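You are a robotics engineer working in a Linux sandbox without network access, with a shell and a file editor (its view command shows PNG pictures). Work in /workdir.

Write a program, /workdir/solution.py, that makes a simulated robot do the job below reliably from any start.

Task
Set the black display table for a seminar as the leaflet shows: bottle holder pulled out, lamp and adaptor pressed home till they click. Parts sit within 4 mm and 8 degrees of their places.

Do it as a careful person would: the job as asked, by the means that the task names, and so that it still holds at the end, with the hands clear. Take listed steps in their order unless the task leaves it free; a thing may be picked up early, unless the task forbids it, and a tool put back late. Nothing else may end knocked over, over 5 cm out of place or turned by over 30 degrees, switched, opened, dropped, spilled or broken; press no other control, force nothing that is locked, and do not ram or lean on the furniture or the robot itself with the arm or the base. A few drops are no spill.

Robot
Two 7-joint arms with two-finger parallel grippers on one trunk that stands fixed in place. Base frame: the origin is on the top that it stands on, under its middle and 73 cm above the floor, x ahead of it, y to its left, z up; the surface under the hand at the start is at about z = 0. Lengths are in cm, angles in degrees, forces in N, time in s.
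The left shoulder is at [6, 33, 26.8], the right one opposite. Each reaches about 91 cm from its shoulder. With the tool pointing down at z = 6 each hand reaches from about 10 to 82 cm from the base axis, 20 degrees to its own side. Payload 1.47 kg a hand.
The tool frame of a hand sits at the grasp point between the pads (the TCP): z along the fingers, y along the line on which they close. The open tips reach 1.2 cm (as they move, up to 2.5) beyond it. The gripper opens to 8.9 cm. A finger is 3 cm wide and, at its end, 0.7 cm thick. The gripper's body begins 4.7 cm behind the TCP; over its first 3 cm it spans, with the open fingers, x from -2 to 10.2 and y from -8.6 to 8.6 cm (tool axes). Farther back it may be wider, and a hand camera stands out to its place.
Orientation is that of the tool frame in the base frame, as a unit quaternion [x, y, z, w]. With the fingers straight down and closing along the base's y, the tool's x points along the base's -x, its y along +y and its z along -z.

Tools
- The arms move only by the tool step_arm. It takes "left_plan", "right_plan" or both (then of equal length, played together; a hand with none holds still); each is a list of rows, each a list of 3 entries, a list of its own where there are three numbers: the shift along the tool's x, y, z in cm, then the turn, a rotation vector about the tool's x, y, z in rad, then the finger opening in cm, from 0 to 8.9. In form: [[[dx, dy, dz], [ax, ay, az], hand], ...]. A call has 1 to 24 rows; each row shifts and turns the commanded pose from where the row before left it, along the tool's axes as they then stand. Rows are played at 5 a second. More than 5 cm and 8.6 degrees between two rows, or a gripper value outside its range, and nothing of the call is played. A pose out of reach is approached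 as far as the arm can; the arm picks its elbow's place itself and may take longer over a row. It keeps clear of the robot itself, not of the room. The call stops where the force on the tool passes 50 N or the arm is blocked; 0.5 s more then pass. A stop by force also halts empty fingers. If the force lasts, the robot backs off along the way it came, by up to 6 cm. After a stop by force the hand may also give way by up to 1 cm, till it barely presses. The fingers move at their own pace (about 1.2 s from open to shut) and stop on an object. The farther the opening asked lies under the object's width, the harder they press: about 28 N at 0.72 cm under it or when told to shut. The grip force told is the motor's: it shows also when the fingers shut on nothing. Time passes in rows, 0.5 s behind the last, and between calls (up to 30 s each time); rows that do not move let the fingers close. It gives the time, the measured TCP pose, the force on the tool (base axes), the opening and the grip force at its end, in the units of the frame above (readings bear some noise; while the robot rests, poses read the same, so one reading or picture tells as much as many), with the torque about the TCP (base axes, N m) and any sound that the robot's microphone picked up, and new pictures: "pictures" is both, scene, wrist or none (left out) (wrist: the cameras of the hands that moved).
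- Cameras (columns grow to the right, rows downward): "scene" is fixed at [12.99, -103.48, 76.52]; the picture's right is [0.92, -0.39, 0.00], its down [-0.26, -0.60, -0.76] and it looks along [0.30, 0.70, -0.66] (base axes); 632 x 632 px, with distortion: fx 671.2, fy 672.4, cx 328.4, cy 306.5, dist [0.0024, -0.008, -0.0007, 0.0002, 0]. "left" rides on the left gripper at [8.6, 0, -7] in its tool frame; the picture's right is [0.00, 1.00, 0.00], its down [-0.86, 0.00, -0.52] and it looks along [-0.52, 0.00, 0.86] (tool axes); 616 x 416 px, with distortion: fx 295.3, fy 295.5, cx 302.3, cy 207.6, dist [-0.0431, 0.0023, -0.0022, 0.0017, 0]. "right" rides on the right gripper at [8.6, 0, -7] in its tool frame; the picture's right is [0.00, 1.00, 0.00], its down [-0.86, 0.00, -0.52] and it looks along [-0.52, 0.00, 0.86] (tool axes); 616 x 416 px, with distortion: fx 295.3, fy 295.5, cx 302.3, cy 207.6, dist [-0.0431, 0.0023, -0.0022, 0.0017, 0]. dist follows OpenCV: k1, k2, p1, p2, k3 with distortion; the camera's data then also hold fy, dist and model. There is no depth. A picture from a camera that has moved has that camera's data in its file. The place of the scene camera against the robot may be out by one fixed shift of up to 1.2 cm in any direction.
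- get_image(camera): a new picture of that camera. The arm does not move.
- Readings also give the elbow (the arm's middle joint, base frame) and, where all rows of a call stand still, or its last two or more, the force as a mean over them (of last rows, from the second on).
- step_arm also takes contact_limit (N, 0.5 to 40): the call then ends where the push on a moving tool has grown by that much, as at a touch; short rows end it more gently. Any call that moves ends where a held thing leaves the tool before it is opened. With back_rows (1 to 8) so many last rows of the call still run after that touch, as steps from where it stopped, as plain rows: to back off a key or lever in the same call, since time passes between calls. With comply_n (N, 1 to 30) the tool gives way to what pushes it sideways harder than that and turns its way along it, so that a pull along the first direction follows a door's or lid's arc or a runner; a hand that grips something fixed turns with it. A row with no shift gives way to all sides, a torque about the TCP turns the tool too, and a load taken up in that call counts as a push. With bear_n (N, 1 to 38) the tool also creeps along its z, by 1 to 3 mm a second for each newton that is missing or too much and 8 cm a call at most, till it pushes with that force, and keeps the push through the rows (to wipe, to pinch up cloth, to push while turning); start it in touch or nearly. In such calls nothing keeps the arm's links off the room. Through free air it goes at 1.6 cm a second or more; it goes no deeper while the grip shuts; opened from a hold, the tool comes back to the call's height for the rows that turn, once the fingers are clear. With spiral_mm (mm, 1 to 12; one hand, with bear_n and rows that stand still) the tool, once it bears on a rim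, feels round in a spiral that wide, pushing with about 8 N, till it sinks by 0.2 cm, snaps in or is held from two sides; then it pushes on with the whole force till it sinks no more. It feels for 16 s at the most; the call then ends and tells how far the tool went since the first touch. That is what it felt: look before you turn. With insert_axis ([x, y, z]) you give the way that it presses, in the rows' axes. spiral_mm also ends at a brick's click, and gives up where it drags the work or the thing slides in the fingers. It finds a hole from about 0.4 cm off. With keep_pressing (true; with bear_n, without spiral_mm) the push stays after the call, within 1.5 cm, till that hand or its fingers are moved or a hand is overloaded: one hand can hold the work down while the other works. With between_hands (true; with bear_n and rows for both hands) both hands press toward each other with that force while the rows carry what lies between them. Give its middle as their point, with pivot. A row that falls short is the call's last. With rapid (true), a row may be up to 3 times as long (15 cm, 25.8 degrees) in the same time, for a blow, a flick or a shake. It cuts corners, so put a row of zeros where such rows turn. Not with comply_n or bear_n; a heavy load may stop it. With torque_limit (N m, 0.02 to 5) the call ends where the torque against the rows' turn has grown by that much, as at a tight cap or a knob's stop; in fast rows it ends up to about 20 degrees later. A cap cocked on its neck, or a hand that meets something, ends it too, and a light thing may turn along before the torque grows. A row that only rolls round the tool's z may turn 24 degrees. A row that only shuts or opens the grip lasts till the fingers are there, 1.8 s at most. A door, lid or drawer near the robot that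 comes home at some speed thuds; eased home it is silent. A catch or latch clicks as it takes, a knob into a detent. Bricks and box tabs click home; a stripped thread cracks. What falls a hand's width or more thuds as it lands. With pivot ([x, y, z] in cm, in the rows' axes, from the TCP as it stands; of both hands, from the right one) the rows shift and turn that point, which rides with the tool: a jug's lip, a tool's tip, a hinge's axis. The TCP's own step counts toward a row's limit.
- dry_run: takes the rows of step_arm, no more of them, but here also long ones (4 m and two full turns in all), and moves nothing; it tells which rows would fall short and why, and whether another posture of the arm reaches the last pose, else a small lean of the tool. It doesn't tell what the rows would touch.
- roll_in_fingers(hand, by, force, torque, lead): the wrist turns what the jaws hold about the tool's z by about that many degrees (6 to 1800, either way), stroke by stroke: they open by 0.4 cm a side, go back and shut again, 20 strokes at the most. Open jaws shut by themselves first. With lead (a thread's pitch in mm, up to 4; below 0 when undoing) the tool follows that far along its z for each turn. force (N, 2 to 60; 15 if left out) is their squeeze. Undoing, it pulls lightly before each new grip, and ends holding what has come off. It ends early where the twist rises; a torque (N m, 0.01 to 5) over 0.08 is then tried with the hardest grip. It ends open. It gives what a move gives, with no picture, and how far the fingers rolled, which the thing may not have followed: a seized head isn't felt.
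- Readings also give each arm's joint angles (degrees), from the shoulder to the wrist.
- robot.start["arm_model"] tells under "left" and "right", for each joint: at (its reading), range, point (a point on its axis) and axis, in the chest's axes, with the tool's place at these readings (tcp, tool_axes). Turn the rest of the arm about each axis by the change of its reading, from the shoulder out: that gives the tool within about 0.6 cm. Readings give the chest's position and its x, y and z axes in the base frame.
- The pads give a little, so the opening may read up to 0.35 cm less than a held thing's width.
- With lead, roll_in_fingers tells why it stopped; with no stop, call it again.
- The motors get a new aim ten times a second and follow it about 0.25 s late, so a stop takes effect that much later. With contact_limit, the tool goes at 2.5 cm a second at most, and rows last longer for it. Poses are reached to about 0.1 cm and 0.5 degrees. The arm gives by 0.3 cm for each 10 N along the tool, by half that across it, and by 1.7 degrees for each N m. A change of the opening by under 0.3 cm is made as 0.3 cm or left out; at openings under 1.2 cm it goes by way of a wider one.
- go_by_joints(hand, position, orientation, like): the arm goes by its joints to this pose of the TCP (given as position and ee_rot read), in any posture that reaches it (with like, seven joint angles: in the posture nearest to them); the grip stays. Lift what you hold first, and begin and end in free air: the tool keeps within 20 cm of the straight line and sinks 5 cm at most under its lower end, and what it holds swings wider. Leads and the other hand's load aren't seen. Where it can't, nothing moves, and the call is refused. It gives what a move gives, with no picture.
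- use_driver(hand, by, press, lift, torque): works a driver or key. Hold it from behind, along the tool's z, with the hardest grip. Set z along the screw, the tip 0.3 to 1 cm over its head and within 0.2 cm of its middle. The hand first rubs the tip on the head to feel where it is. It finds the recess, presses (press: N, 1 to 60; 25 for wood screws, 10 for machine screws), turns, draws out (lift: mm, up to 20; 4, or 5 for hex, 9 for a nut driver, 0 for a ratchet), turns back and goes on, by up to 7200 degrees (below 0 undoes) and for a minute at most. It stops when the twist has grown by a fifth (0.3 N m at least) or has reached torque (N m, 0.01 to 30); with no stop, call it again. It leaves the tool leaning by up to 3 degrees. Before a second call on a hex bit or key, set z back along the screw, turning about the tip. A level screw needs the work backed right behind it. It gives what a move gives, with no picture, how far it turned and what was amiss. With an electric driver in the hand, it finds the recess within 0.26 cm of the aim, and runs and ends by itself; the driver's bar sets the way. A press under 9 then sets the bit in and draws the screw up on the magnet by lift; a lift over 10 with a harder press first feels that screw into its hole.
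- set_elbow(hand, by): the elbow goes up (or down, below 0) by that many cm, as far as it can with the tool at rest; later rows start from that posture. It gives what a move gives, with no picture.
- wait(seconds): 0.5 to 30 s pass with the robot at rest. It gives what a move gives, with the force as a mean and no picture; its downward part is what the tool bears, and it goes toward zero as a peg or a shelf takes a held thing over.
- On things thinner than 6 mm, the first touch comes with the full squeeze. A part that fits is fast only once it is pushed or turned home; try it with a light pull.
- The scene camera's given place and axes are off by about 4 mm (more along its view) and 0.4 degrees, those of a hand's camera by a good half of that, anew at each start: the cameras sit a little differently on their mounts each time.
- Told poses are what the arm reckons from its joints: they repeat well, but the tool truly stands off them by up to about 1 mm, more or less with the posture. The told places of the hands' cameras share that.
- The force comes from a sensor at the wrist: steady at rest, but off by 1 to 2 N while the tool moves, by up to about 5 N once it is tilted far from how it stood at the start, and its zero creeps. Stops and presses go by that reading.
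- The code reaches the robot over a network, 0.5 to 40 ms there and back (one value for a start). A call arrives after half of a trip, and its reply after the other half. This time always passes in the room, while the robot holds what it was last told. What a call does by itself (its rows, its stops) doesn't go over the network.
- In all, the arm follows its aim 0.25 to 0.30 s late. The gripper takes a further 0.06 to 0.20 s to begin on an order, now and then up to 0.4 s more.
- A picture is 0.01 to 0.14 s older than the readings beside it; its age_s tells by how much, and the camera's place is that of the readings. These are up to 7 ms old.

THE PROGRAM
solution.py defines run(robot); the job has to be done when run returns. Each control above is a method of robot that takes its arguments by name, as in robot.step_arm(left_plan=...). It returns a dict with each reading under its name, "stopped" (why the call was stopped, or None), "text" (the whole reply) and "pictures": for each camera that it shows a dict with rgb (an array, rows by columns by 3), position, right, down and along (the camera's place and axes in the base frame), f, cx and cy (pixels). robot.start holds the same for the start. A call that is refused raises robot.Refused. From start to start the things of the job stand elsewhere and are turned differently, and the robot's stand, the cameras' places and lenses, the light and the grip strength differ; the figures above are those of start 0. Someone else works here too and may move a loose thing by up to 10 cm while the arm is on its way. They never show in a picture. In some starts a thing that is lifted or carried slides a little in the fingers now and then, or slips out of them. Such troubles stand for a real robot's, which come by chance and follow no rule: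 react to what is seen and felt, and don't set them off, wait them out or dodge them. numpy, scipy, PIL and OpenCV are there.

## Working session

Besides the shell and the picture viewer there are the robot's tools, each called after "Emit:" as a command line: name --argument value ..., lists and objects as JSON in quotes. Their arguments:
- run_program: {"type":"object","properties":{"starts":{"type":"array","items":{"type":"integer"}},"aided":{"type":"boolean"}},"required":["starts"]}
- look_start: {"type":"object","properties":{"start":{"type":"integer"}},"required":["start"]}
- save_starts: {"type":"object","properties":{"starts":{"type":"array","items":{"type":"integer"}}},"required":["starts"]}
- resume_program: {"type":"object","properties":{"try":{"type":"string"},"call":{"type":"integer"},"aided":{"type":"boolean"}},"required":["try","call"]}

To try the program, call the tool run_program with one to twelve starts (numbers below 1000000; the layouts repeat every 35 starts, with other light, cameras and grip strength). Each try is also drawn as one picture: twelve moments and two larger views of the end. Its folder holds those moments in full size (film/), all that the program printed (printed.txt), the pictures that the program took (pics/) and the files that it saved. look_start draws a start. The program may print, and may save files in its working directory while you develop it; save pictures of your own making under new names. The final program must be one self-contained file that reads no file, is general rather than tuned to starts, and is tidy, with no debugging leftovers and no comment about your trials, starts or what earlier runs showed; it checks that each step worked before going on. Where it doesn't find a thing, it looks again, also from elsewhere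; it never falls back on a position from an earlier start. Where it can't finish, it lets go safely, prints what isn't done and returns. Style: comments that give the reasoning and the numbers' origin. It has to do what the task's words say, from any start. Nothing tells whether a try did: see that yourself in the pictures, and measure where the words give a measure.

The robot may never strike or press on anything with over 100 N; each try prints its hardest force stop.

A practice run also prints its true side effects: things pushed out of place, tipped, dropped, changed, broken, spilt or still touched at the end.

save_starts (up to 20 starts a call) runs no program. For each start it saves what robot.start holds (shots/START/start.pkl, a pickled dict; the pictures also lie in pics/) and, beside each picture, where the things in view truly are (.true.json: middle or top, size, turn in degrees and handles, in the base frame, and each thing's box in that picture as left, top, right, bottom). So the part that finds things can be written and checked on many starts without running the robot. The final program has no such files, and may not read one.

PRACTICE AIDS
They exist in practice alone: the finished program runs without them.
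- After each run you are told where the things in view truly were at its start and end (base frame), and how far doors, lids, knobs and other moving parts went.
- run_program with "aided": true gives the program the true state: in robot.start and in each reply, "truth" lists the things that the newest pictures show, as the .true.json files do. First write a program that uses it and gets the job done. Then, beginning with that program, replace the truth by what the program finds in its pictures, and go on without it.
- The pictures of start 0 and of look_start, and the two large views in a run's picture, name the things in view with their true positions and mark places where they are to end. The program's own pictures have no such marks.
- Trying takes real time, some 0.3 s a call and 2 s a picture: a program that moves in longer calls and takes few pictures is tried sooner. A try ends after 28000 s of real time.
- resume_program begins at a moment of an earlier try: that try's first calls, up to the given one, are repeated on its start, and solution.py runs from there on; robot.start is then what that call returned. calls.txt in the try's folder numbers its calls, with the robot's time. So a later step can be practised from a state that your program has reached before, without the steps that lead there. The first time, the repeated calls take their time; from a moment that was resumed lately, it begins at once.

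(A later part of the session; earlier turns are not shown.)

```bash
cd /workdir; cat src/00_header.py src/10_geometry.py src/20_shapes.py src/30_camera.py; cat dev/nd.py
```

```text
"""Set the black display table for a seminar, in the order that its leaflet shows.

The pen block goes into its pocket and the two markers into the block. The adaptor,
the lamp post and the lamp head are pressed home till each clicks. The bottle holder
is pulled out and takes the bottle; the tablet and the phone go into their slots.

Both hand cameras first look round. Each thing is found by its colours, and its
outline is then fitted to the edges in all the pictures. For each step, the hand, the
grip and the way with the most room are chosen against a model of the arms and the room.
A part is looked at again before it is taken, over its seat and after it is let go;
it is lowered by touch. What has been moved or has slipped is sought anew.
"""
import collections
import contextlib
import functools
import heapq
import itertools

import cv2
import numpy as np
from scipy.spatial.transform import Rotation

HANDS = ("left", "right")
UP = np.array([0.0, 0.0, 1.0])


class Trouble(Exception):
    """A step did not work; the message says what was seen or felt."""


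class Blocked(Trouble):
    """The robot would not make a move, or did not get to its end."""


class Struck(Trouble):
    """The arm hit something in what was taken for free air."""


# ---------------------------------------------------------------------------
# Poses: 4 x 4 matrices, lengths in cm, angles in degrees unless named otherwise
# ---------------------------------------------------------------------------

def at(x=0.0, y=0.0, z=0.0):
    pose = np.eye(4)
    pose[:3, 3] = x, y, z
    return pose


def turn(axis, degrees):
    i, j = {"x": (1, 2), "y": (2, 0), "z": (0, 1)}[axis]
    c, s = np.cos(np.radians(degrees)), np.sin(np.radians(degrees))
    pose = np.eye(4)
    pose[i, i], pose[i, j], pose[j, i], pose[j, j] = c, -s, s, c
    return pose


def flat(x, y, yaw, z=0.0):
    return at(x, y, z) @ turn("z", yaw)


def raised(pose, by, up=UP):
    return at(*by * up) @ pose


def twist(six):
    """The pose made of a shift (cm) and a rotation vector (rad)."""
    pose = at(*six[:3])
    pose[:3, :3] = cv2.Rodrigues(np.array(six[3:], float))[0]
    return pose


def rotation_vector(pose):
    return cv2.Rodrigues(np.ascontiguousarray(pose[:3, :3]))[0].ravel()


def inverse(pose):
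    back = np.eye(4)
    back[:3, :3] = pose[:3, :3].T
    back[:3, 3] = -pose[:3, :3].T @ pose[:3, 3]
    return back


def carry(pose, points):
    return np.asarray(points, float) @ pose[:3, :3].T + pose[:3, 3]


def place_of(pose):
    return pose[:3, 3]


def yaw_of(pose):
    return np.degrees(np.arctan2(pose[1, 0], pose[0, 0]))


def level_frame(pose):
    """The upright frame at the pose whose x lies under the pose's x."""
    return flat(pose[0, 3], pose[1, 3], yaw_of(pose), pose[2, 3])


def length(vectors):
    return np.linalg.norm(vectors, axis=-1)


def unit(vectors):
    return vectors / np.maximum(length(vectors), 1e-9)[..., None]


def gap(a, b):
    """Distance (cm) and angle (degrees) between two poses."""
    return length(place_of(a) - place_of(b)), np.degrees(length(rotation_vector(inverse(a) @ b)))


def between(a, b, share):
    """The pose that share of the way from a to b, along a straight line."""
    pose = a @ twist([0, 0, 0, *(share * rotation_vector(inverse(a) @ b))])
    pose[:3, 3] = place_of(a) + share * (place_of(b) - place_of(a))
    return pose


# Fingers straight down, closing along y, the hand's camera on the robot's side.
DOWN = turn("y", 180)
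# ---------------------------------------------------------------------------
# Shapes: what a thing looks like (pieces, marks) and what room it takes (boxes)
# ---------------------------------------------------------------------------

def box_corners(low, high):
    return np.array(list(itertools.product(*zip(low, high))), float)


def ring(radius, z, x=0.0, y=0.0, count=24):
    angle = np.linspace(0, 2 * np.pi, count, endpoint=False)
    return np.column_stack([x + radius * np.cos(angle), y + radius * np.sin(angle), np.full(count, z)])


def oblong(x, y, z, deep, wide):
    """The corners of a level rectangle about (x, y), anticlockwise."""
    return np.array([(x + i * deep / 2, y + j * wide / 2, z) for i, j in ((-1, -1), (1, -1), (1, 1), (-1, 1))])


def along(corners, spacing, closed=True):
    """Evenly spaced points on a polyline, with its direction there."""
    if closed:
        corners = np.vstack([corners, corners[:1]])
    legs = np.diff(corners, axis=0)
    ends = np.cumsum(length(legs))
    count = max(2, int(round(ends[-1] / spacing)))
    way = (np.arange(count) + 0.5) * ends[-1] / count
    leg = np.searchsorted(ends, way)
    directions = unit(legs[leg])
    return corners[leg + 1] - (ends[leg] - way)[:, None] * directions, directions


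class Piece:
    """A convex piece of a thing: the hull of its corners."""

    def __init__(self, corners, paint=None):
        self.corners, self.paint = np.array(corners, float), paint

    @classmethod
    def box(cls, low, high, paint=None, radii=0.05):
        """A box whose edges are rounded, by one radius or by one for each axis."""
        ball = np.vstack([ring(np.cos(angle), np.sin(angle), count=16) for angle in np.radians(range(-90, 91, 30))])
        return cls(np.vstack([corner + ball * radii for corner in
                              box_corners(np.add(low, radii), np.subtract(high, radii))]), paint)

    @classmethod
    def rod(cls, levels, paint=None, x=0.0):
        """A round, upright piece, given by pairs of radius and height."""
        return cls(np.vstack([ring(radius, z, x) for radius, z in levels]), paint)


class Mark:
    """A line on a face, anticlockwise about the face's normal; without a normal, a band
    round a rod. paint is the colour on its left, or 'light' or 'dark' if that side is
    just the lighter or darker one."""

    def __init__(self, corners, paint=None, normal=UP, closed=True):
        self.corners, self.paint = np.array(corners, float), paint
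        self.normal, self.closed = normal, closed


class Lines:
    """Points on the lines that a camera sees of a shape, in the shape's frame."""

    def __init__(self, points, directions, outward, paints):
        self.points, self.directions, self.outward, self.paints = points, directions, outward, paints

    def only(self, keep):
        return Lines(self.points[keep], self.directions[keep], self.outward[keep], self.paints[keep])

    def __len__(self):
        return len(self.points)


class Shape:
    """faces are level Marks of one colour each, by which the thing is sought from above."""

    def __init__(self, pieces=(), marks=(), faces=(), spacing=0.3):
        self.pieces, self.marks, self.faces, self.spacing = list(pieces), list(marks), faces, spacing
        self.middle = np.vstack([part.corners for part in self.pieces + self.marks]).mean(axis=0)

    def lines(self, eye):
        """The pieces' outlines and the marks that face the eye."""
        ahead = unit(self.middle - eye)
        across = unit(np.cross(ahead, np.eye(3)[np.argmin(np.abs(ahead))]))
        screen = np.array([across, np.cross(ahead, across)]).T

        def on_screen(points):
            return (points - eye) @ screen / np.maximum((points - eye) @ ahead, 0.5)[:, None]

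        found, hulls = [], []
        for piece in self.pieces:
            order = cv2.convexHull(on_screen(piece.corners).astype(np.float32), returnPoints=False).ravel()
            points, directions = along(piece.corners[order], self.spacing)
            outward = unit(np.cross(directions, points - eye))
            outward *= np.sign(((points - piece.corners.mean(axis=0)) * outward).sum(axis=1))[:, None]
            found.append([points, directions, outward, piece.paint])
            hulls.append(on_screen(piece.corners[order]))
        # Where two pieces overlap in the picture, neither shows an outline.
        for i, part in enumerate(found):
            spots = on_screen(part[0] + 0.1 * part[2])
            free = np.ones(len(spots), bool)
            for hull in hulls[:i] + hulls[i + 1:]:
                side, reach = np.roll(hull, -1, axis=0) - hull, spots[:, None] - hull
                free &= (side[:, 0] * reach[..., 1] - side[:, 1] * reach[..., 0] < 0).any(axis=1)
            part[:3] = [column[free] for column in part[:3]]
        for mark in self.marks:
            points, directions = along(mark.corners, self.spacing, mark.closed)
            normals = unit(points * [1, 1, 0]) if mark.normal is None else np.tile(mark.normal, (len(points), 1))
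            facing = (unit(eye - points) * normals).sum(axis=1) > 0.25
            found.append([points[facing], directions[facing], np.cross(directions, normals)[facing], mark.paint])
        return Lines(*(np.vstack([part[i] for part in found]) for i in range(3)),
                     np.concatenate([np.full(len(part[0]), part[3] or "", "U8") for part in found]))

    def faces_lying(self, turned, paints):
        """The faces that it shows to the sky when it is turned so; paints has its pieces' colours."""
        faces = []
        for paint in dict.fromkeys(paints):
            corners = carry(turned, np.vstack([piece.corners for piece, own in zip(self.pieces, paints) if own == paint]))
            rim = cv2.convexHull(corners[:, :2].astype(np.float32))[:, 0]
            faces.append(Mark(np.column_stack([rim, np.full(len(rim), 0.7 * corners[:, 2].max())]), paint))
        return faces


class Box:
    """A box from low to high in the frame pose, its upright edges rounded by corner."""

    def __init__(self, low, high, corner=0.0, pose=np.eye(4)):
        self.low, self.high = np.array(low, float), np.array(high, float)
        self.corner, self.pose = corner, pose

    def placed(self, pose):
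        return Box(self.low, self.high, self.corner, pose @ self.pose)

    @property
    def corners(self):
        return carry(self.pose, box_corners(self.low, self.high))

    def hides(self, eye, points, margin=0.0):
        """Which of the points lie behind this box, seen from the eye."""
        back = inverse(self.pose)
        start = carry(back, eye)
        ray = carry(back, points) - start
        ray[np.abs(ray) < 1e-9] = 1e-9
        one, other = (self.low - margin - start) / ray, (self.high + margin - start) / ray
        enter, leave = np.minimum(one, other).max(axis=1), np.maximum(one, other).min(axis=1)
        return (enter < leave) & (leave > 0) & (enter < 1 - (0.05 + 2 * margin) / length(ray))

    def spheres(self):
        """The box filled with spheres, for a thing that the hand carries."""
        size = self.high - self.low
        radius = max(min(size.min() / 2, 0.8), min(self.corner, size.min() / 2))
        steps = [np.linspace(low + radius, high - radius, int(np.ceil((high - low - 2 * radius) / 1.5 - 1e-6)) + 1)
                 for low, high in zip(self.low, self.high)]
        centres = carry(self.pose, list(itertools.product(*steps)))
        return np.column_stack([centres, np.full(len(centres), radius)])


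def beyond(a, b):
    """The distance from a square corner, of a point that lies a and b outside its two sides."""
    return np.sqrt(np.maximum(a, 0) ** 2 + np.maximum(b, 0) ** 2) + np.minimum(np.maximum(a, b), 0)


class Obstacles:
    """Boxes, stacked so that many spheres can be tested against them at once."""

    def __init__(self, boxes):
        backs = np.array([at(*-(box.low + box.high) / 2) @ inverse(box.pose) for box in boxes])
        self.turns, self.shifts = backs[:, :3, :3].transpose(1, 2, 0).copy(), backs[:, :3, 3].T[:, None]
        self.corners = np.array([box.corner for box in boxes])
        self.halves = np.array([(box.high - box.low) / 2 - [box.corner, box.corner, 0] for box in boxes]).T[:, None]

    def clearances(self, spheres):
        """Each sphere's distance from each box; below 0 inside."""
        spheres = spheres.reshape(-1, 4)
        x, y, z = np.abs(spheres[:, :3] @ self.turns + self.shifts) - self.halves
        return beyond(beyond(x, y) - self.corners, z) - spheres[:, 3:]
# ---------------------------------------------------------------------------
# Pictures
# ---------------------------------------------------------------------------

def step_up(value, low, high):
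    return np.clip((value - low) / (high - low), 0, 1)


def paint_map(rgb, paint):
    """How well each pixel matches a colour, 0 to 1; rgb is balanced so that the white
    socket plate reads 200. Log ratios hold in light and shade alike. Each limit lies
    between the part's own ratio and the worktop's: green - red -0.11, green - blue 0.19."""
    red, green, blue = np.moveaxis(np.log(rgb + 6.0), -1, 0)
    if paint == "green":
        return step_up(green - red, -0.09, -0.02) * step_up(green - blue, 0.28, 0.5)
    if paint == "blue":
        return step_up(green - red, 0.05, 0.22) * step_up(blue - green, 0.12, 0.27)
    if paint == "purple":
        return step_up(red - green, 0.05, 0.18) * step_up(blue - green, 0.15, 0.5)
    if paint == "teal":
        return step_up(green - red, 0.3, 0.5) * step_up(blue - green, 0.25, 0.12)
    if paint == "red":
        return step_up(red - green, 0.14, 0.24) * step_up(np.abs(green - blue), 0.16, 0.07)
    if paint == "timber":
        return step_up(red - green, 0.14, 0.18) * step_up(green - blue, 0.18, 0.26)
    if paint == "cream":
        return step_up(green - red, -0.11, -0.07) * step_up(np.abs(green - blue - 0.2), 0.13, 0.07)
    if paint == "water":
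        return step_up(blue - red, 0.05, 0.2)
    if paint == "white":
        return step_up(np.hypot(red - green, green - blue), 0.17, 0.07) * step_up(green, 4.3, 4.8)
    return step_up(green, 4.7, 4.25)  # black


def pick(image, pixels):
    """The image's values at sub-pixel places of any shape."""
    spots = pixels.reshape(-1, 2).astype(np.float32)
    # OpenCV takes maps of fewer than 32767 columns only.
    padded = np.resize(spots, (-(-len(spots) // 1024), 1024, 2))
    values = cv2.remap(image, padded, None, cv2.INTER_LINEAR, borderMode=cv2.BORDER_REPLICATE)
    return values.reshape(-1, *image.shape[2:])[:len(spots)].reshape(*pixels.shape[:-1], *image.shape[2:])


class Camera:
    """What is learned about one camera: the error of its mount and its colour cast."""

    def __init__(self):
        self.error = np.eye(4)
        self.gain = None


def finger_boxes(opening):
    """The fingers and their links as they hide things from the hand's camera."""
    half, tip = opening / 2, tip_reach(opening)
    boxes = []
    for side in (np.eye(4), turn("z", 180)):
        boxes += [Box((-1.7, half, tip - 1.4), (1.7, half + 0.85, tip + 0.12), pose=side),
                  Box((-1.75, half, tip - 4.0), (1.75, half + 1.45, tip - 1.1), pose=side),
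                  Box((-1.9, half, -9), (1.9, half + 5, tip - 3.2), pose=side)]
    return boxes + [Box((-3.5, -5.4, -15), (3.0, 5.4, -4.2))]


class Shot:
    """One picture of a hand's camera. The fingers and the robot's body hide part of it."""

    def __init__(self, picture, camera, tool, opening, body):
        self.camera, self.tool = camera, tool
        self.raw = picture["rgb"]
        self.focal = np.array([picture["f"], picture.get("fy", picture["f"])])
        self.centre = np.array([picture["cx"], picture["cy"]])
        self.dist = np.array(picture.get("dist", np.zeros(5)), float)
        self.told = at(*picture["position"])
        self.told[:3, :3] = Rotation.from_matrix(
            np.column_stack([picture["right"], picture["down"], picture["along"]])).as_matrix()
        self.own = [box.placed(tool) for box in finger_boxes(opening)]
        self.smooth = cv2.GaussianBlur(self.raw.astype(np.float32), (0, 0), 0.6)
        self.maps = {}
        if camera.gain is None:
            # Till the socket plate has been seen, the palest things stand in for it.
            pixels = self.smooth.reshape(-1, 3)
            palest = pixels.min(axis=1)
            camera.gain = 200 / np.median(pixels[palest >= np.percentile(palest, 88)], axis=0)
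        # The picture's corners lie 52 degrees off its middle.
        centres = body[:, :3] - self.eye
        self.body = body[centres @ self.pose[:3, 2] + body[:, 3] > 0.6 * length(centres)]

    @property
    def pose(self):
        return self.told @ self.camera.error

    @property
    def eye(self):
        return place_of(self.pose)

    def painted(self, paint):
        key = (paint, *self.camera.gain)
        if key not in self.maps:
            self.maps[key] = paint_map(self.smooth * self.camera.gain, paint).astype(np.float32)
        return self.maps[key]

    def project(self, points):
        local = carry(inverse(self.pose), points)
        # Far outside the picture the lens model folds back, so such rays are clipped.
        x, y = np.moveaxis(np.clip(local[..., :2] / np.maximum(local[..., 2:], 0.1), -1.8, 1.8), -1, 0)
        k1, k2, p1, p2, k3 = self.dist
        r2 = x * x + y * y
        radial = 1 + r2 * (k1 + r2 * (k2 + r2 * k3))
        return self.centre + self.focal * np.stack([x * radial + 2 * p1 * x * y + p2 * (r2 + 2 * x * x),
                                                    y * radial + 2 * p2 * x * y + p1 * (r2 + 2 * y * y)], axis=-1)

    def sees(self, points, boxes=(), border=4):
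        """Which points are in the picture and not behind the fingers or the boxes."""
        points = np.atleast_2d(points)
        pixels = self.project(points)
        seen = ((pixels > border) & (pixels < np.array(self.raw.shape[1::-1]) - 1 - border)).all(axis=1)
        seen &= (points - self.eye) @ self.pose[:3, 2] > 2
        for box, margin in [(box, 0.0) for box in self.own] + [(box, 0.15) for box in boxes]:
            seen[seen] = ~box.hides(self.eye, points[seen], margin)
        rays, centres = points[seen] - self.eye, self.body[:, :3] - self.eye
        ahead = unit(rays) @ centres.T
        seen[seen] = ~((ahead > 0) & (ahead < length(rays)[:, None])
                       & ((centres ** 2).sum(axis=1) - ahead ** 2 < self.body[:, 3] ** 2)).any(axis=1)
        return seen

    def lines(self, shape, pose, boxes):
        """The lines of the shape that this picture should show."""
        lines = shape.lines(carry(inverse(pose), self.eye))
        if not len(lines):
            return lines
        return lines.only(self.sees(carry(pose, lines.points + 0.02 * lines.outward), boxes))

    def draw(self, lines, pose):
        """The lines' pixels, and unit vectors across them that point outward."""
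        pixels = self.project(carry(pose, lines.points))
        onward = unit(self.project(carry(pose, lines.points + 0.02 * lines.directions)) - pixels)
        across = onward[:, ::-1] * [1, -1]
        outward = self.project(carry(pose, lines.points + 0.02 * lines.outward)) - pixels
        return pixels, across * np.where((across * outward).sum(axis=1) < 0, -1, 1)[:, None]

    def edge_strength(self, pixels, across, paints, reach):
        """Offsets across each line (pixels), and how much each looks like its edge."""
        offsets = np.arange(-reach - 2, reach + 2.1, 0.5)
        spots = pixels[:, None] + offsets[:, None] * across[:, None]
        sideways = 1.2 * across[:, None, ::-1] * [1, -1]
        colour = sum(pick(self.smooth, spots + k * sideways) for k in (-1, 0, 1)) / 3
        change = colour[:, 5:-3] - colour[:, 3:-5]
        # Contrast counts against the brightness there; 25 levels keep grain in the dark down.
        strength = length(change) / (length(colour[:, 1:-7] + colour[:, 7:-1]) / 2 + 25)
        for paint in set(paints) - {""}:
            rows = paints == paint
            if paint in ("light", "dark"):
                strength[rows] *= (change[rows].sum(axis=-1) < 0) == (paint == "light")
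            else:
                match = pick(self.painted(paint), spots[rows])
                strength[rows] *= 0.25 + 0.75 * np.clip(match[:, :-8] - match[:, 8:], 0, 1)
        return offsets[4:-4], strength

    def edges(self, pixels, across, paints, reach):
        """The best edge within reach across each line: its offset, and a weight 0 to 1."""
        offsets, strength = self.edge_strength(pixels, across, paints, reach + 0.5)
        before, middle, after = strength[:, :-2], strength[:, 1:-1], strength[:, 2:]
        offsets = offsets[1:-1]
        merit = np.sqrt(middle) * (middle >= before) * (middle > after) * np.exp(-0.5 * (offsets / reach) ** 2)
        best = (np.arange(len(pixels)), merit.argmax(axis=1))
        bend = np.minimum(before[best] - 2 * middle[best] + after[best], -1e-9)
        offset = offsets[best[1]] + 0.25 * np.clip((before[best] - after[best]) / bend, -1, 1)
        return offset, (merit[best] > 0) * step_up(middle[best], 0.015, 0.07)

    def slopes(self, points, across):
        """Pixels across each line for a cm along each base axis."""
        pixels = self.project(points)
        return np.column_stack([((self.project(points + 0.01 * axis) - pixels) * across).sum(axis=1) * 100
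                                for axis in np.eye(3)])
import sys,time; sys.path.insert(0,'/workdir/dev')
import build,numpy as np,glob,json,pickle,cv2; from calls import *
from mont import mont
np.set_printoptions(precision=2,suppress=True,linewidth=170)
S=build.load(['rec.py'])
NAMES = {'pen block':'pen block','adaptor':'mains adaptor','lamp post':'lamp post','lamp head':'lamp head','bottle':'small bottle','tablet':'display tablet','phone':'phone',
  'first marker':'board marker','second marker':'board marker','adaptor rest':'adaptor rest'}
class Fake:
    class Refused(Exception): pass
    def __init__(s,start): s.start=start
class Run:
    def __init__(s,d):
        s.d=d=d if d.startswith('/') else glob.glob('/workdir/runs/'+d)[0]; s.C=numbered(d); s.notes=pickle.load(open(d+'/notes.pkl','rb'))
        s.rig=S.Rig(Fake(s.C[0][2])); s.sc=S.Scene(s.rig); s.si=S.Sight(s.sc); s.pics=[n for n,c in enumerate(s.C) if c[0]=='get_image']
        if s.notes: s.cams(s.notes[0])
    def cams(s,note):
        for h,(e,g) in note['cams'].items(): s.rig.arms[h].camera.error=e; s.rig.arms[h].camera.gain=g
    def at(s,n):
        s.rig.reading.update(next(c[2] for c in s.C[n::-1] if 'clock' in c[2]))
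    def shot(s,n):
        c=s.C[n]; s.at(n); arm=s.rig.arms[c[1]['camera']]
        t=S.Shot(pic(c),arm.camera,arm.pose,arm.opening,arm.surroundings()); t.n=n; t.truth=c[2].get('truth') or []; return t
    def restore(s,note):
        """scene as before the note; gives part, arm, shot"""
        s.cams(note)
        for n,p in note['poses'].items(): s.sc.parts[n].pose=p
        for a in s.sc.arms: a.held=None
        arm=s.rig.arms[note['hand']]; arm.held=note['held'] and s.sc.parts[note['held']]; arm.hold=note['hold']
        n=min(k for k in s.pics if k>=note['n']+(note['kind']=='check'))
        return s.sc.parts[note['part']],arm,s.shot(n)
    def true(s,shot,part,near):
        ts=[t for t in shot.truth if t['name']==NAMES.get(part.name)]
        if not ts: return None
        t=min(ts,key=lambda t:S.length(np.array(t['centre'])-S.place_of(near))); P=near.copy(); P[:3,3]=t['centre']; return P
def overlay(shot,items,boxes=(),crop=None,scale=2,gamma=.7):
    im=cv2.resize((255*(shot.raw[...,::-1]/255.)**gamma).astype(np.uint8),None,fx=scale,fy=scale,interpolation=cv2.INTER_CUBIC)
    for shape,pose,col in items:
        l=shot.lines(shape,pose,boxes)
        if len(l):
            for p in shot.project(S.carry(pose,l.points)): cv2.circle(im,tuple(np.round((p+.5)*scale-.5).astype(int)),1,col,-1)
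    if crop is not None:
        c,r=crop; x,y=np.round(shot.project(np.array(c,float))*scale).astype(int); r=int(r*scale)
        im=cv2.copyMakeBorder(im,r,r,r,r,0); x=int(np.clip(x,0,616*scale)); y=int(np.clip(y,0,416*scale)); im=im[y:y+2*r,x:x+2*r].copy()
    cv2.putText(im,str(shot.n),(3,15),0,.5,(0,0,255),1)
    return im
```

```bash
cd /workdir; cat src/40_parts.py
```

```text
# ---------------------------------------------------------------------------
# The things of the job. Sizes were measured with the hand cameras and by touch.
# ---------------------------------------------------------------------------

# The table's frame: origin on the worktop under the middle of its front edge,
# x away from the robot, y to the left.
TOP = 6.7                      # height of the table's top
POCKET = (9.92, 6.85)          # for the pen block; its rim stands 0.2 proud
SOCKET = (10.42, -10.11)       # for the adaptor; its plate stands 0.3 proud
LAMP_FOOT = (9.92, -22.29)     # for the post; its rim stands 0.2 proud
SLOT_X, LONG_SLOT_Y, SHORT_SLOT_Y = 2.74, -1.49, -18.43
SLOT_WIDTH, SLOT_DEPTH = 1.46, 1.3
HOLDER_Y, HOLDER_TRAVEL = 18.35, 8.6
HOLDER_HOLE = 4.4              # the middle of its hole, behind its front
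BLOCK_HOLES = (-1.6, 1.6)
HUB = 5.6                      # the lamp head's socket lies this far along its x
STAND, REST = 1.2, 0.85        # heights of what stands in a wooden stand, or in the adaptor's rest
COLLARS = ((3.0, 4.5), (2.8, -4.7), (-3.2, -4.7))   # on the marker board: the post's, and the markers'
WEDGE = 33                     # degrees by which a device leans in its slot
ALL_ROUND = range(0, 360, 30)
ROLLS = (0, 12, -12)
HEAD_PAINTS, HEAD_GRIPS = ["white", "white", "cream"], [(-1.5, 0, 0), (-4.5, 0, 0), (5.5, 0, 0)]
PHONE_GRIPS = [(0, 0, 1.5), (0, 0, 4.5), (0, 0, -3)]
SPARE = 1.2       # the fingers open this much wider than what they take or leave
VIEW_RISE = 9.0   # from this far above a grip, the camera has the part in its middle

WORKTOP = Box((-60, -200, -20), (200, 200, 0))
# Other jobs stand to both sides, with leaflets of their own at the back. There are walls
# behind the bench and at its left end; far to the right, nothing is known to be free.
SURROUNDINGS = [Box((-15, 42, 0), (5, 46, 4)), Box((-15, 46, 0), (45, 110, 7)), Box((13, 53, 0), (45, 110, 35)),
                Box((-15, -110, 0), (45, -47, 7)), Box((10, -110, 0), (45, -49, 35)),
                Box((42, -200, 0), (60, 200, 200)), Box((-200, 114, 0), (60, 200, 200)),
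                Box((-200, -200, 0), (60, -90, 200))]


def centred(size, corner=0.0):
    return Box(-np.array(size) / 2, np.array(size) / 2, corner)


# A way to take a part: the width held, and the tool's pose in the part's frame.
# A rough grip serves to move the part, but not to fit it.
Grip = collections.namedtuple("Grip", "cost width tool rough")


def cost_of(option):
    return option.cost


def grips_from_above(point, yaws, width, bite, cost=0.0, rough=False, shifts=(0,), rolls=(0,), lean=45):
    """Grips whose tips reach bite under the point. To keep off things beside the part,
    the tool may shift or pitch between the pads, or roll a little against them;
    it then stays higher, so that the tips' corners go no deeper."""
    grips = []
    for yaw, shift, roll, pitch in itertools.product(yaws, shifts, rolls, range(-lean, lean + 1, 15)):
        higher = 1.5 * abs(np.sin(np.radians(pitch))) + (width + SPARE) / 2 * abs(np.sin(np.radians(roll)))
        tool = (at(*point) @ at(0, 0, -bite / 2) @ turn("z", yaw) @ at(shift, 0, 0) @ DOWN
                @ turn("x", roll) @ at(0, 0, bite / 2 - higher) @ turn("y", pitch) @ at(0, 0, -tip_reach(width)))
        grips.append(Grip(cost + abs(pitch) / 10 + abs(roll) / 4 + 1.5 * abs(shift), width, tool, rough or roll != 0))
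    return grips


# A way for a part to rest: how it is then turned, the height of its middle,
# the faces that it shows to the sky, and the grips that take it so.
Stance = collections.namedtuple("Stance", "turned level faces grips")
ON_SIDE, ON_OTHER_SIDE, ON_EDGE, UPSIDE_DOWN = turn("x", 90), turn("x", -90), turn("y", 90), turn("x", 180)
ABOUT_FACE = turn("z", 180)
THIN = (STAND, 0, TOP)   # a thin part's floors: it begins in a stand, but may land on its end anywhere
DEVICE = (*THIN, 3, TOP - SLOT_DEPTH)   # a device also on its stand's top, or in its slot


class Part:
    """A thing, with its pose once it has been found. The frame of a loose part lies
    in its middle, z up as it stands; floors are the heights on which it can stand so.
    flips are turns that leave its outline the same, and tell weighs a picture's evidence for one."""

    def __init__(self, name, shape, boxes, grips=(), alike=(0,), floors=(0, TOP), tell=None, flips=(ABOUT_FACE,)):
        self.name, self.shape, self.boxes, self.floors = name, shape, boxes, floors
        self.tell, self.flips = tell, [np.eye(4), *flips]
        self.stances = [Stance(np.eye(4), -boxes[0].low[2], shape and shape.faces, sorted(grips, key=cost_of))]
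        self.alike = [turn("z", yaw) for yaw in alike]   # turns that leave it the same
        self.pose = None
        self.lost = None    # its pose when it was last lost sight of
        self.stand = None   # its pose in its wooden stand, once it has been taken from there
        self.shots = []     # the pictures that it was found in, till its ends are told apart
        self.mirages = []   # places at which it seemed to be, but the fingers shut on nothing

    def may_lie(self, turns, paints, points, others=()):
        """Add stances in which it may land after a fall. It is then taken at one of the points, or
        roughly at one of the others, with the tips 0.25 cm over the surface or as deep as they go."""
        for turned in turns:
            corners = self.boxes[0].placed(turned).corners
            size, grips, done = np.ptp(corners, axis=0), [], set()
            for point, (across, yaws) in itertools.product([*points, *others], [(1, (0, 180)), (0, (90, 270))]):
                width, spot = size[across], np.r_[carry(turned, point)[:2].round(2), corners[:, 2].max()]
                spot[across] = 0
                # A finger under its foot would be in the way at its seat; a flat part has no foot.
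                rough = (abs(turned[across, 2]) > 0.5 and width > size.min()) or point in others
                if width < WIDE - SPARE and (across, *spot) not in done:
                    done.add((across, *spot))
                    grips += grips_from_above(spot, yaws, width, min(size[2] - 0.25, 4.2), 1 + rough, rough, lean=60)
            self.stances.append(Stance(turned, -corners[:, 2].min(), self.shape.faces_lying(turned, paints), sorted(
                (grip._replace(tool=inverse(turned) @ grip.tool) for grip in grips), key=cost_of)))
        return self

    def likeness(self, pose, stance):
        """The cosine of the angle by which the pose is tilted out of the stance."""
        return max((pose @ alike)[2, :3] @ stance.turned[2, :3] for alike in self.alike)

    @property
    def stance(self):
        return max(self.stances, key=functools.partial(self.likeness, self.pose))

    def strayed(self, pose):
        """How far across the bench its foot would have gone since it was lost, from 0 to 1 for 10 cm."""
        if self.lost is None:
            return 0.0
        foot = self.boxes[0].corners[::2]
        return min(1.0, *(length((carry(pose @ alike, foot) - carry(self.lost, foot))[:, :2]).mean() / 10 for alike in self.alike))

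    def is_mirage(self, pose):
        return any(length(place_of(pose) - place) < 1.5 for place in self.mirages)

    def turn_by(self, flip):
        """Apply the flip. Of the like poses that result, keep the one that its stance's grips are for."""
        self.pose = self.pose @ flip
        top = self.stance.turned[2, :3]
        self.pose = max((self.pose @ alike for alike in self.alike), key=lambda pose: round(pose[2, :3] @ top, 3))

    @property
    def is_thin(self):
        return STAND in self.floors

    @property
    def up(self):
        """The way by which a hand comes to it and lifts it: straight up, unless it leans."""
        return self.pose[:3, :3] @ self.stance.turned[2, :3]

    def spheres(self):
        return np.vstack([box.spheres() for box in self.boxes])

    def offset(self, pose):
        """Distance and angle between the part and pose, turns that leave it the same aside."""
        if len(self.alike) == len(ALL_ROUND):
            return gap(self.pose, pose)[0], np.degrees(np.arccos(min(1.0, self.pose[:3, 2] @ pose[:3, 2])))
        return min((gap(self.pose @ alike, pose) for alike in self.alike), key=lambda both: both[1])

    def is_end_on(self, tool):
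        """Whether it is long and lies along the hand's gaze, which then cannot tell where it ends."""
        return self.boxes[0].low[0] < -3.2 and abs(self.pose[:3, 1] @ tool[:3, 1]) > 0.7

    def stands_at(self, floor):
        return self.pose is not None and self.pose[2, 2] > 0.9 and abs(self.pose[2, 3] + self.boxes[0].low[2] - floor) < 0.3

    def placed(self):
        return [] if self.pose is None else [box.placed(self.pose) for box in self.boxes]


def gap_at_hub(pose, shot, boxes):
    """The lamp head's side shows a gap between its socket and its diffuser, 3.5 cm from
    the middle. Gives how much more that place stands out than its like at the other end."""
    eye = carry(inverse(pose), shot.eye)
    points = carry(pose, [[[(end * (x + dx), 1.25 * np.sign(eye[1]), z) for dx in (-0.3, 0, 0.3) for z in (-0.7, -0.4)]
                           for x in (1.8, 3.5, 5.2)] for end in (1, -1)])
    if abs(eye[1]) < 0.25 * eye[2] or not shot.sees(points.reshape(-1, 3), boxes).all():
        return 0.0
    colours = pick(shot.smooth, shot.project(points)).mean(axis=2)
    contrast = length(np.diff(colours, axis=1)).sum(axis=1) / (length(colours).mean(axis=1) + 25)
    return contrast[0] - contrast[1]


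def red_back(pose, shot, boxes):
    """The phone's back is red. At a glancing angle it only mirrors the room, as its screen does."""
    side = unit(shot.eye - place_of(pose)) @ pose[:3, 1]
    points = carry(pose, [(x, 0.4 * np.sign(side), z) for x in (-2, -1, 0, 1, 2) for z in (-3, -1, 1, 3, 5)])
    points = points[shot.sees(points, boxes)]
    if abs(side) < 0.4 or len(points) < 4:
        return 0.0
    return np.sign(side) * (np.percentile(pick(shot.painted("red"), shot.project(points)), 70) - 0.4)


def showing(features, body):
    """A tell that counts the points of a part's small features that are seen, less those
    that are not although the Box body leaves them in view."""
    def tell(pose, shot, boxes):
        found = fit(features, pose, [shot], boxes + [body.placed(pose)], spread(0.05, 0.05, 0.05), leaps=0)
        return (found.support - 0.3) * found.count / 15
    return tell


def make_parts():
    holes = [Mark(ring(0.73, 2.15, hole), "dark") for hole in BLOCK_HOLES]
    pins = [Piece.rod([(0.2, -2.95), (0.2, -1.25)], "light", x) for x in (-0.95, 0.95)]
    port = [Mark(oblong(0, 0, 2.98, 0.82, 0.28), "dark")]
    # The tablet has its screen in a white frame on one side, and a grey pad on the other.
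    sides = [Mark(carry(ON_SIDE, oblong(0, 0, 0.44, 19.2, 12)), "dark", (0, -1, 0)),
             Mark(carry(ON_OTHER_SIDE, oblong(0, 0.75, 0.5, 5.55, 5.55)), None, (0, 1, 0))]
    # The lamp head is a bar, with a socket and a diffuser under it.
    head = Shape([Piece.box((-6.9, -1.3, 0.2), (6.9, 1.3, 1), "white", 0.15),
                  Piece.box((4.3, -1.3, -1), (6.9, 1.3, 0.2), "white"), Piece.box((-6.5, -1.1, -1), (2.7, 1.1, 0.2))],
                 [Mark(carry(UPSIDE_DOWN, oblong(x, 0, 1, *size)), paint, -UP)
                  for x, size, paint in ((HUB, (1.25, 1.25), "dark"), (-1.9, (9.2, 2.2), "cream"))],
                 [Mark(oblong(0, 0, 1, 13.8, 2.6), "white")])

    def marker(name):
        return Part(name, Shape([Piece.rod([(0.68, 2.1), (0.66, 5.74), (0.54, 5.86)], "purple"),
                                 Piece.rod([(0.7, -5.85), (0.7, 2.1)], "white")],
                                [Mark(ring(0.7, 2.1), "purple", normal=None)], [Mark(ring(0.65, 5.6), "purple")]),
                    [centred((1.4, 1.4, 11.8), 0.7)],
                    grips_from_above((0, 0, 5.9), ALL_ROUND, 1.4, 3.2), ALL_ROUND, floors=THIN
                    ).may_lie([ON_SIDE], ["purple", "white"], [(0, 0, 3), (0, 0, 0.5), (0, 0, 4.8)], [(0, 0, -2.5), (0, 0, -4.8)])

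    def edge_grips(top):
        return [grip for bite, cost in ((3.2, 0), (2, 2.5)) for grip in grips_from_above((0, 0, top), (0, 180), 0.8, bite, cost)]

    parts = [
        Part("table",
             Shape(marks=[Mark(oblong(*POCKET, TOP + 0.2, 4.15, 6.95), "light"),
                          Mark(oblong(*SOCKET, TOP + 0.15, 8.39, 8.39), "white"),
                          Mark(oblong(*LAMP_FOOT, TOP + 0.2, 2.11, 2.11), "light"),
                          Mark(oblong(SLOT_X, LONG_SLOT_Y, TOP, SLOT_WIDTH, 23.41), "dark"),
                          Mark(oblong(SLOT_X, SHORT_SLOT_Y, TOP, SLOT_WIDTH, 8.43), "dark")],
                   faces=[Mark(oblong(7.5, 0, TOP, 15, 54.6), "black"), Mark(oblong(*SOCKET, TOP, 8.4, 8.4), "white")],
                   spacing=0.4),
             [Box((0, -27.3, 4.9), (40.2, 27.3, TOP), corner=3)]),
        # The leaflet's frame lies under the middle of its lower edge; it leans back by 27 degrees.
        Part("leaflet",
             Shape(marks=[Mark([(5.4, 21, TOP + 10.7), (0, 21, TOP + 0.1), (0, -21, TOP + 0.1), (5.4, -21, TOP + 10.7)],
                               "white", normal=(-0.89, 0, 0.45), closed=False)], spacing=0.8),
             [Box((0, -21, 0), (1, 21, 29.7), pose=at(0, 0, TOP) @ turn("y", 27)),
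              Box((7, -21, TOP), (19.3, 21, TOP + 14))]),
        # The holder's frame is the table's, moved to the holder's middle line and out with it.
        Part("bottle holder",
             Shape([Piece.box((-1.7, -1.02, 5.3), (-0.15, 1.02, 7.25), "green", 0.2)],
                   [Mark(ring(3.05, 6.2, HOLDER_HOLE, count=48))]),
             [Box((0, -4.1, 0.8), (11.6, 4.1, 6.2)), Box((-1.75, -1, 5.3), (0, 1, 7.25))],
             grips_from_above((-2.05, 0, 7.1), (0, 180), 2.0, 1.9)),
        Part("marker board", None, [Box((-6, -7, -1.8), (6, 7, STAND - 1.8))]
             + [centred((2.6, 2.6, 3.6)).placed(at(x, y)) for x, y in COLLARS]),
        Part("device block", None, [centred((17, 9, 3))]),
        Part("adaptor rest", Shape([Piece.box((-3.2, -2.2, -1.25), (3.2, 2.2, 1.25))],
                                   faces=[Mark(oblong(0, 0, 1.25, 6.4, 4.4), "timber")]),
             [centred((6.4, 4.4, 2.5))], alike=(0, 180), floors=[0]),
        Part("pen block",
             Shape([Piece.box((-3, -1.6, -2.2), (3, 1.6, 2.15), "green", 0.1)], holes,
                   [Mark(oblong(0, 0, 2.2, 6, 3.2), "green")]),
             [centred((6, 3.2, 4.4))],
             grips_from_above((0, 0, 2.2), (0, 180), 3.2, 1.8, shifts=(0, 1.5, -1.5), rolls=ROLLS)
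             + grips_from_above((0, 0, 2.2), (90, 270), 6.0, 1.8, cost=0.7, shifts=(0, 1, -1)), (0, 180),
             tell=showing(Shape(marks=holes), centred((5, 2.2, 3.4))), flips=[UPSIDE_DOWN]
             ).may_lie([ON_SIDE, ON_EDGE, UPSIDE_DOWN], ["green"], [(0, 0, 0.9), (0, 0, 1.6)], [(-2, 0, -1), (2, 0, -1)]),
        marker("first marker"), marker("second marker"),
        Part("adaptor",
             Shape([Piece.box((-2.15, -1.47, -1.25), (2.15, 1.47, 2.97), "blue", 0.5), *pins], port,
                   [Mark(oblong(0, 0, 2.7, 4.4, 3), "blue")]),
             [centred((4.4, 3, 5.9))],
             grips_from_above((0, 0, 2.95), (0, 180), 3.0, 2.8, shifts=(0, 1, -1))
             + grips_from_above((0, 0, 2.95), (0, 180), 3.0, 1.8, cost=1.5, shifts=(0, 1, -1), rolls=ROLLS)
             + grips_from_above((0, 0, 2.95), (90, 270), 4.4, 2.8, cost=0.7, shifts=(0, 0.7, -0.7)),
             (0, 180), floors=(0, REST, TOP),
             tell=showing(Shape(pins, port, spacing=0.2), Box((-2, -1.3, -1.1), (2, 1.3, 2.6))),
             flips=[at(0, 0, 0.86) @ turn("y", angle) @ at(0, 0, -0.86) for angle in (90, 180, 270)]
             ).may_lie([ON_SIDE, ON_EDGE, UPSIDE_DOWN], ["blue"], [(0, 0, 0.5), (0, 0, 1.5)], [(-1.3, 0, 0.5), (1.3, 0, 0.5)]),
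        Part("lamp post",
             Shape([Piece.box((-0.6, -0.6, -8.5), (0.6, 0.6, 8.5), None, 0.05)],
                   [Mark(oblong(0, 0, 8.5, 1.2, 1.2))], [Mark(oblong(0, 0, 8.5, 1.2, 1.2), "white")]),
             [centred((1.2, 1.2, 17))],
             grips_from_above((0, 0, 8.5), (0, 90, 180, 270), 1.2, 3.5), (0, 90, 180, 270), floors=THIN
             ).may_lie([ON_SIDE], ["white"], [(0, 0, 3), (0, 0, -1), (0, 0, 7)], [(0, 0, -4), (0, 0, -7)]),
        Part("lamp head", head, [centred((13.8, 2.6, 2))],
             grips_from_above((5.3, 0, 1), (0, 180), 2.6, 1.6, rolls=ROLLS)
             + [grip for x in (3, 0.5, -2.5, -5) for grip in
                grips_from_above((x, 0, 1), (0, 180), 2.6, 1.6, cost=abs(x) / 3, rough=True, rolls=ROLLS)],
             tell=lambda pose, *more: (gap_at_hub if pose[2, 2] > 0.9 else showing(head, centred((9, 1, 1))))(pose, *more)
             ).may_lie([ON_SIDE, ON_OTHER_SIDE], HEAD_PAINTS, [(1.5, 0, 0)], HEAD_GRIPS
             ).may_lie([ON_EDGE, UPSIDE_DOWN], HEAD_PAINTS, [], HEAD_GRIPS),
        Part("bottle",
             Shape([Piece.rod([(1.51, 6.85), (1.51, 8.3), (1.43, 8.38)], "teal"),
                    Piece.rod([(2.35, -8.3), (2.9, -7.75), (2.9, 1.7), (2.5, 3.6), (1.8, 5.4), (1.25, 6.85)])],
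                   [Mark(ring(1.51, 6.85), "teal", normal=None)], [Mark(ring(1.55, 8.1), "teal")]),
             [Box((-2.9, -2.9, -8.3), (2.9, 2.9, 3.7), 2.9), Box((-2.3, -2.3, 1.7), (2.3, 2.3, 6.3), 2.3),
              Box((-1.55, -1.55, 5.2), (1.55, 1.55, 8.3), 1.55)],
             grips_from_above((0, 0, 8.3), ALL_ROUND, 3.1, 1.8), ALL_ROUND
             ).may_lie([ON_SIDE], ["teal", "water"], [(0, 0, -0.5), (0, 0, 1)], [(0, 0, -3.5)]),
        # The devices' screens face along their -y.
        Part("tablet",
             Shape([Piece.box((-10.5, -0.44, -6.9), (10.5, 0.38, 7.05), None, (0.8, 0.2, 0.8))],
                   faces=[Mark(oblong(0, 0, 6.8, 21, 0.8), "white")], spacing=0.5),
             [centred((21.3, 1, 13.8))], edge_grips(6.9),
             floors=DEVICE, tell=showing(Shape(marks=sides), centred((19, 0.2, 12)))),
        Part("phone",
             Shape([Piece.box((-3.35, -0.36, -7), (3.35, 0.4, 7.03), None, (0.85, 0.2, 0.85))],
                   faces=[Mark(oblong(0, 0, 5.5, 6.8, 0.8), "red")]),
             [centred((6.8, 0.8, 14))], edge_grips(7),
             floors=DEVICE, tell=red_back, flips=[ABOUT_FACE, UPSIDE_DOWN, UPSIDE_DOWN @ ABOUT_FACE]
             ).may_lie([ON_SIDE], ["red"], [], PHONE_GRIPS).may_lie([ON_OTHER_SIDE], ["black"], [], PHONE_GRIPS)]
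    return {part.name: part for part in parts}


class Seat:
    """Where a part goes: its pose when home, in the frame of the thing that takes it.
    It enters by depth. A device in a slot then comes to lean back. For a thin part,
    ledge is how far before its seat the table's top is bare, to try its length on."""

    def __init__(self, part, base, home, depth, clicks=False, leans=False, ledge=0.0):
        self.part, self.base, self.home = part, base, home
        self.depth, self.clicks, self.leans, self.ledge = depth, clicks, leans, ledge
        self.clicked = False

    def leaned(self, degrees):
        """Turned about the slot's middle, with the lower corner kept on the slot's floor."""
        pivot = at(0, 0, self.part.boxes[0].low[2] + self.depth / 2)
        return (self.base.pose @ self.home @ at(0, 0, 0.5 * np.sin(np.radians(degrees)))
                @ pivot @ turn("x", -degrees) @ inverse(pivot))

    @classmethod
    def stop(cls, part, table, pose):
        """A place for the part to wait: its wooden stand, or just a surface."""
        return cls(part, table, inverse(table.pose) @ pose, 2.4 if pose is part.stand else 0.0)

    @property
    def pose(self):
        """Where the hand brings the part. At 6 degrees a device is sure to tip the
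        right way, and the hand keeps off the lamp."""
        return self.leaned(6 if self.leans else 0)

    @property
    def rest(self):
        """Where the part ends. A device wedges in its slot."""
        return self.leaned(WEDGE if self.leans else 0)

    def is_near(self, pose):
        return self.base.pose is not None and min(gap(pose, self.rest)[0], gap(pose, self.pose)[0]) < 2.5

    @property
    def filled(self):
        """A device can sit anywhere along its slot, so there the task's 4 mm are checked with
        0.7 mm to spare. Else a part is held to its place by its hole, or is far from it."""
        if self.part.pose is None or self.base.pose is None or (self.clicks and not self.clicked):
            return False
        distance, angle = self.part.offset(self.rest)
        centred = not self.leans or abs(place_of(inverse(self.rest) @ self.part.pose)[0]) < 0.33
        return centred and distance < 0.7 and angle < 8

    def parting(self, tool, width):
        """The tool poses and openings by which the hand leaves the part. A device is
        let down on the nearer finger, which backs off to 0.5 cm behind its top edge and 1.5 cm under it."""
        if not self.leans:
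            # A finger that lies under the part has to come out from there first.
            out = [tool @ at(0, 0, -5)] * int(abs(tool[2, 1]) > 0.5)
            return [(pose, width + SPARE) for pose in (tool, *out, raised([tool, *out][-1], VIEW_RISE))]
        upright = self.leaned(0) @ inverse(self.pose) @ tool
        back = self.base.pose[:3, 0] * (7.0 / 2 - 8.0)
        end = at(*back) @ raised(upright, self.leaned(0)[2, 3] + self.part.boxes[0].high[2] - 1.6 - upright[2, 3])
        return [(tool, width + 0.6), (end, 7.0), (raised(end, VIEW_RISE), 7.0)]


def make_seats(parts):
    """The seats, in the leaflet's order."""
    table, block, post = parts["table"], parts["pen block"], parts["lamp post"]
    seats = [Seat(block, table, flat(*POCKET, 90, 6.9), 2.2)]
    seats += [Seat(parts[name], block, at(hole, 0, 4.45), 3.65)
              for name, hole in zip(("first marker", "second marker"), BLOCK_HOLES)]
    seats += [Seat(parts["adaptor"], table, flat(*SOCKET, 90, 8.3), 1.65, clicks=True),
              Seat(post, table, flat(*LAMP_FOOT, 0, 12.7), 2.7, clicks=True, ledge=2.2),
              Seat(parts["lamp head"], post, flat(0, 0, -90, 8.3) @ at(-HUB, 0, 0), 1.2, clicks=True),
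              Seat(parts["bottle"], parts["bottle holder"], at(HOLDER_HOLE, 0, 9.5), 5.0),
              Seat(parts["tablet"], table, flat(SLOT_X, LONG_SLOT_Y, 90, TOP - SLOT_DEPTH + 6.9),
                   SLOT_DEPTH, leans=True, ledge=1.5),
              Seat(parts["phone"], table, flat(SLOT_X, SHORT_SLOT_Y, 90, TOP - SLOT_DEPTH + 7),
                   SLOT_DEPTH, leans=True, ledge=1.5)]
    return {seat.part.name: seat for seat in seats}
```

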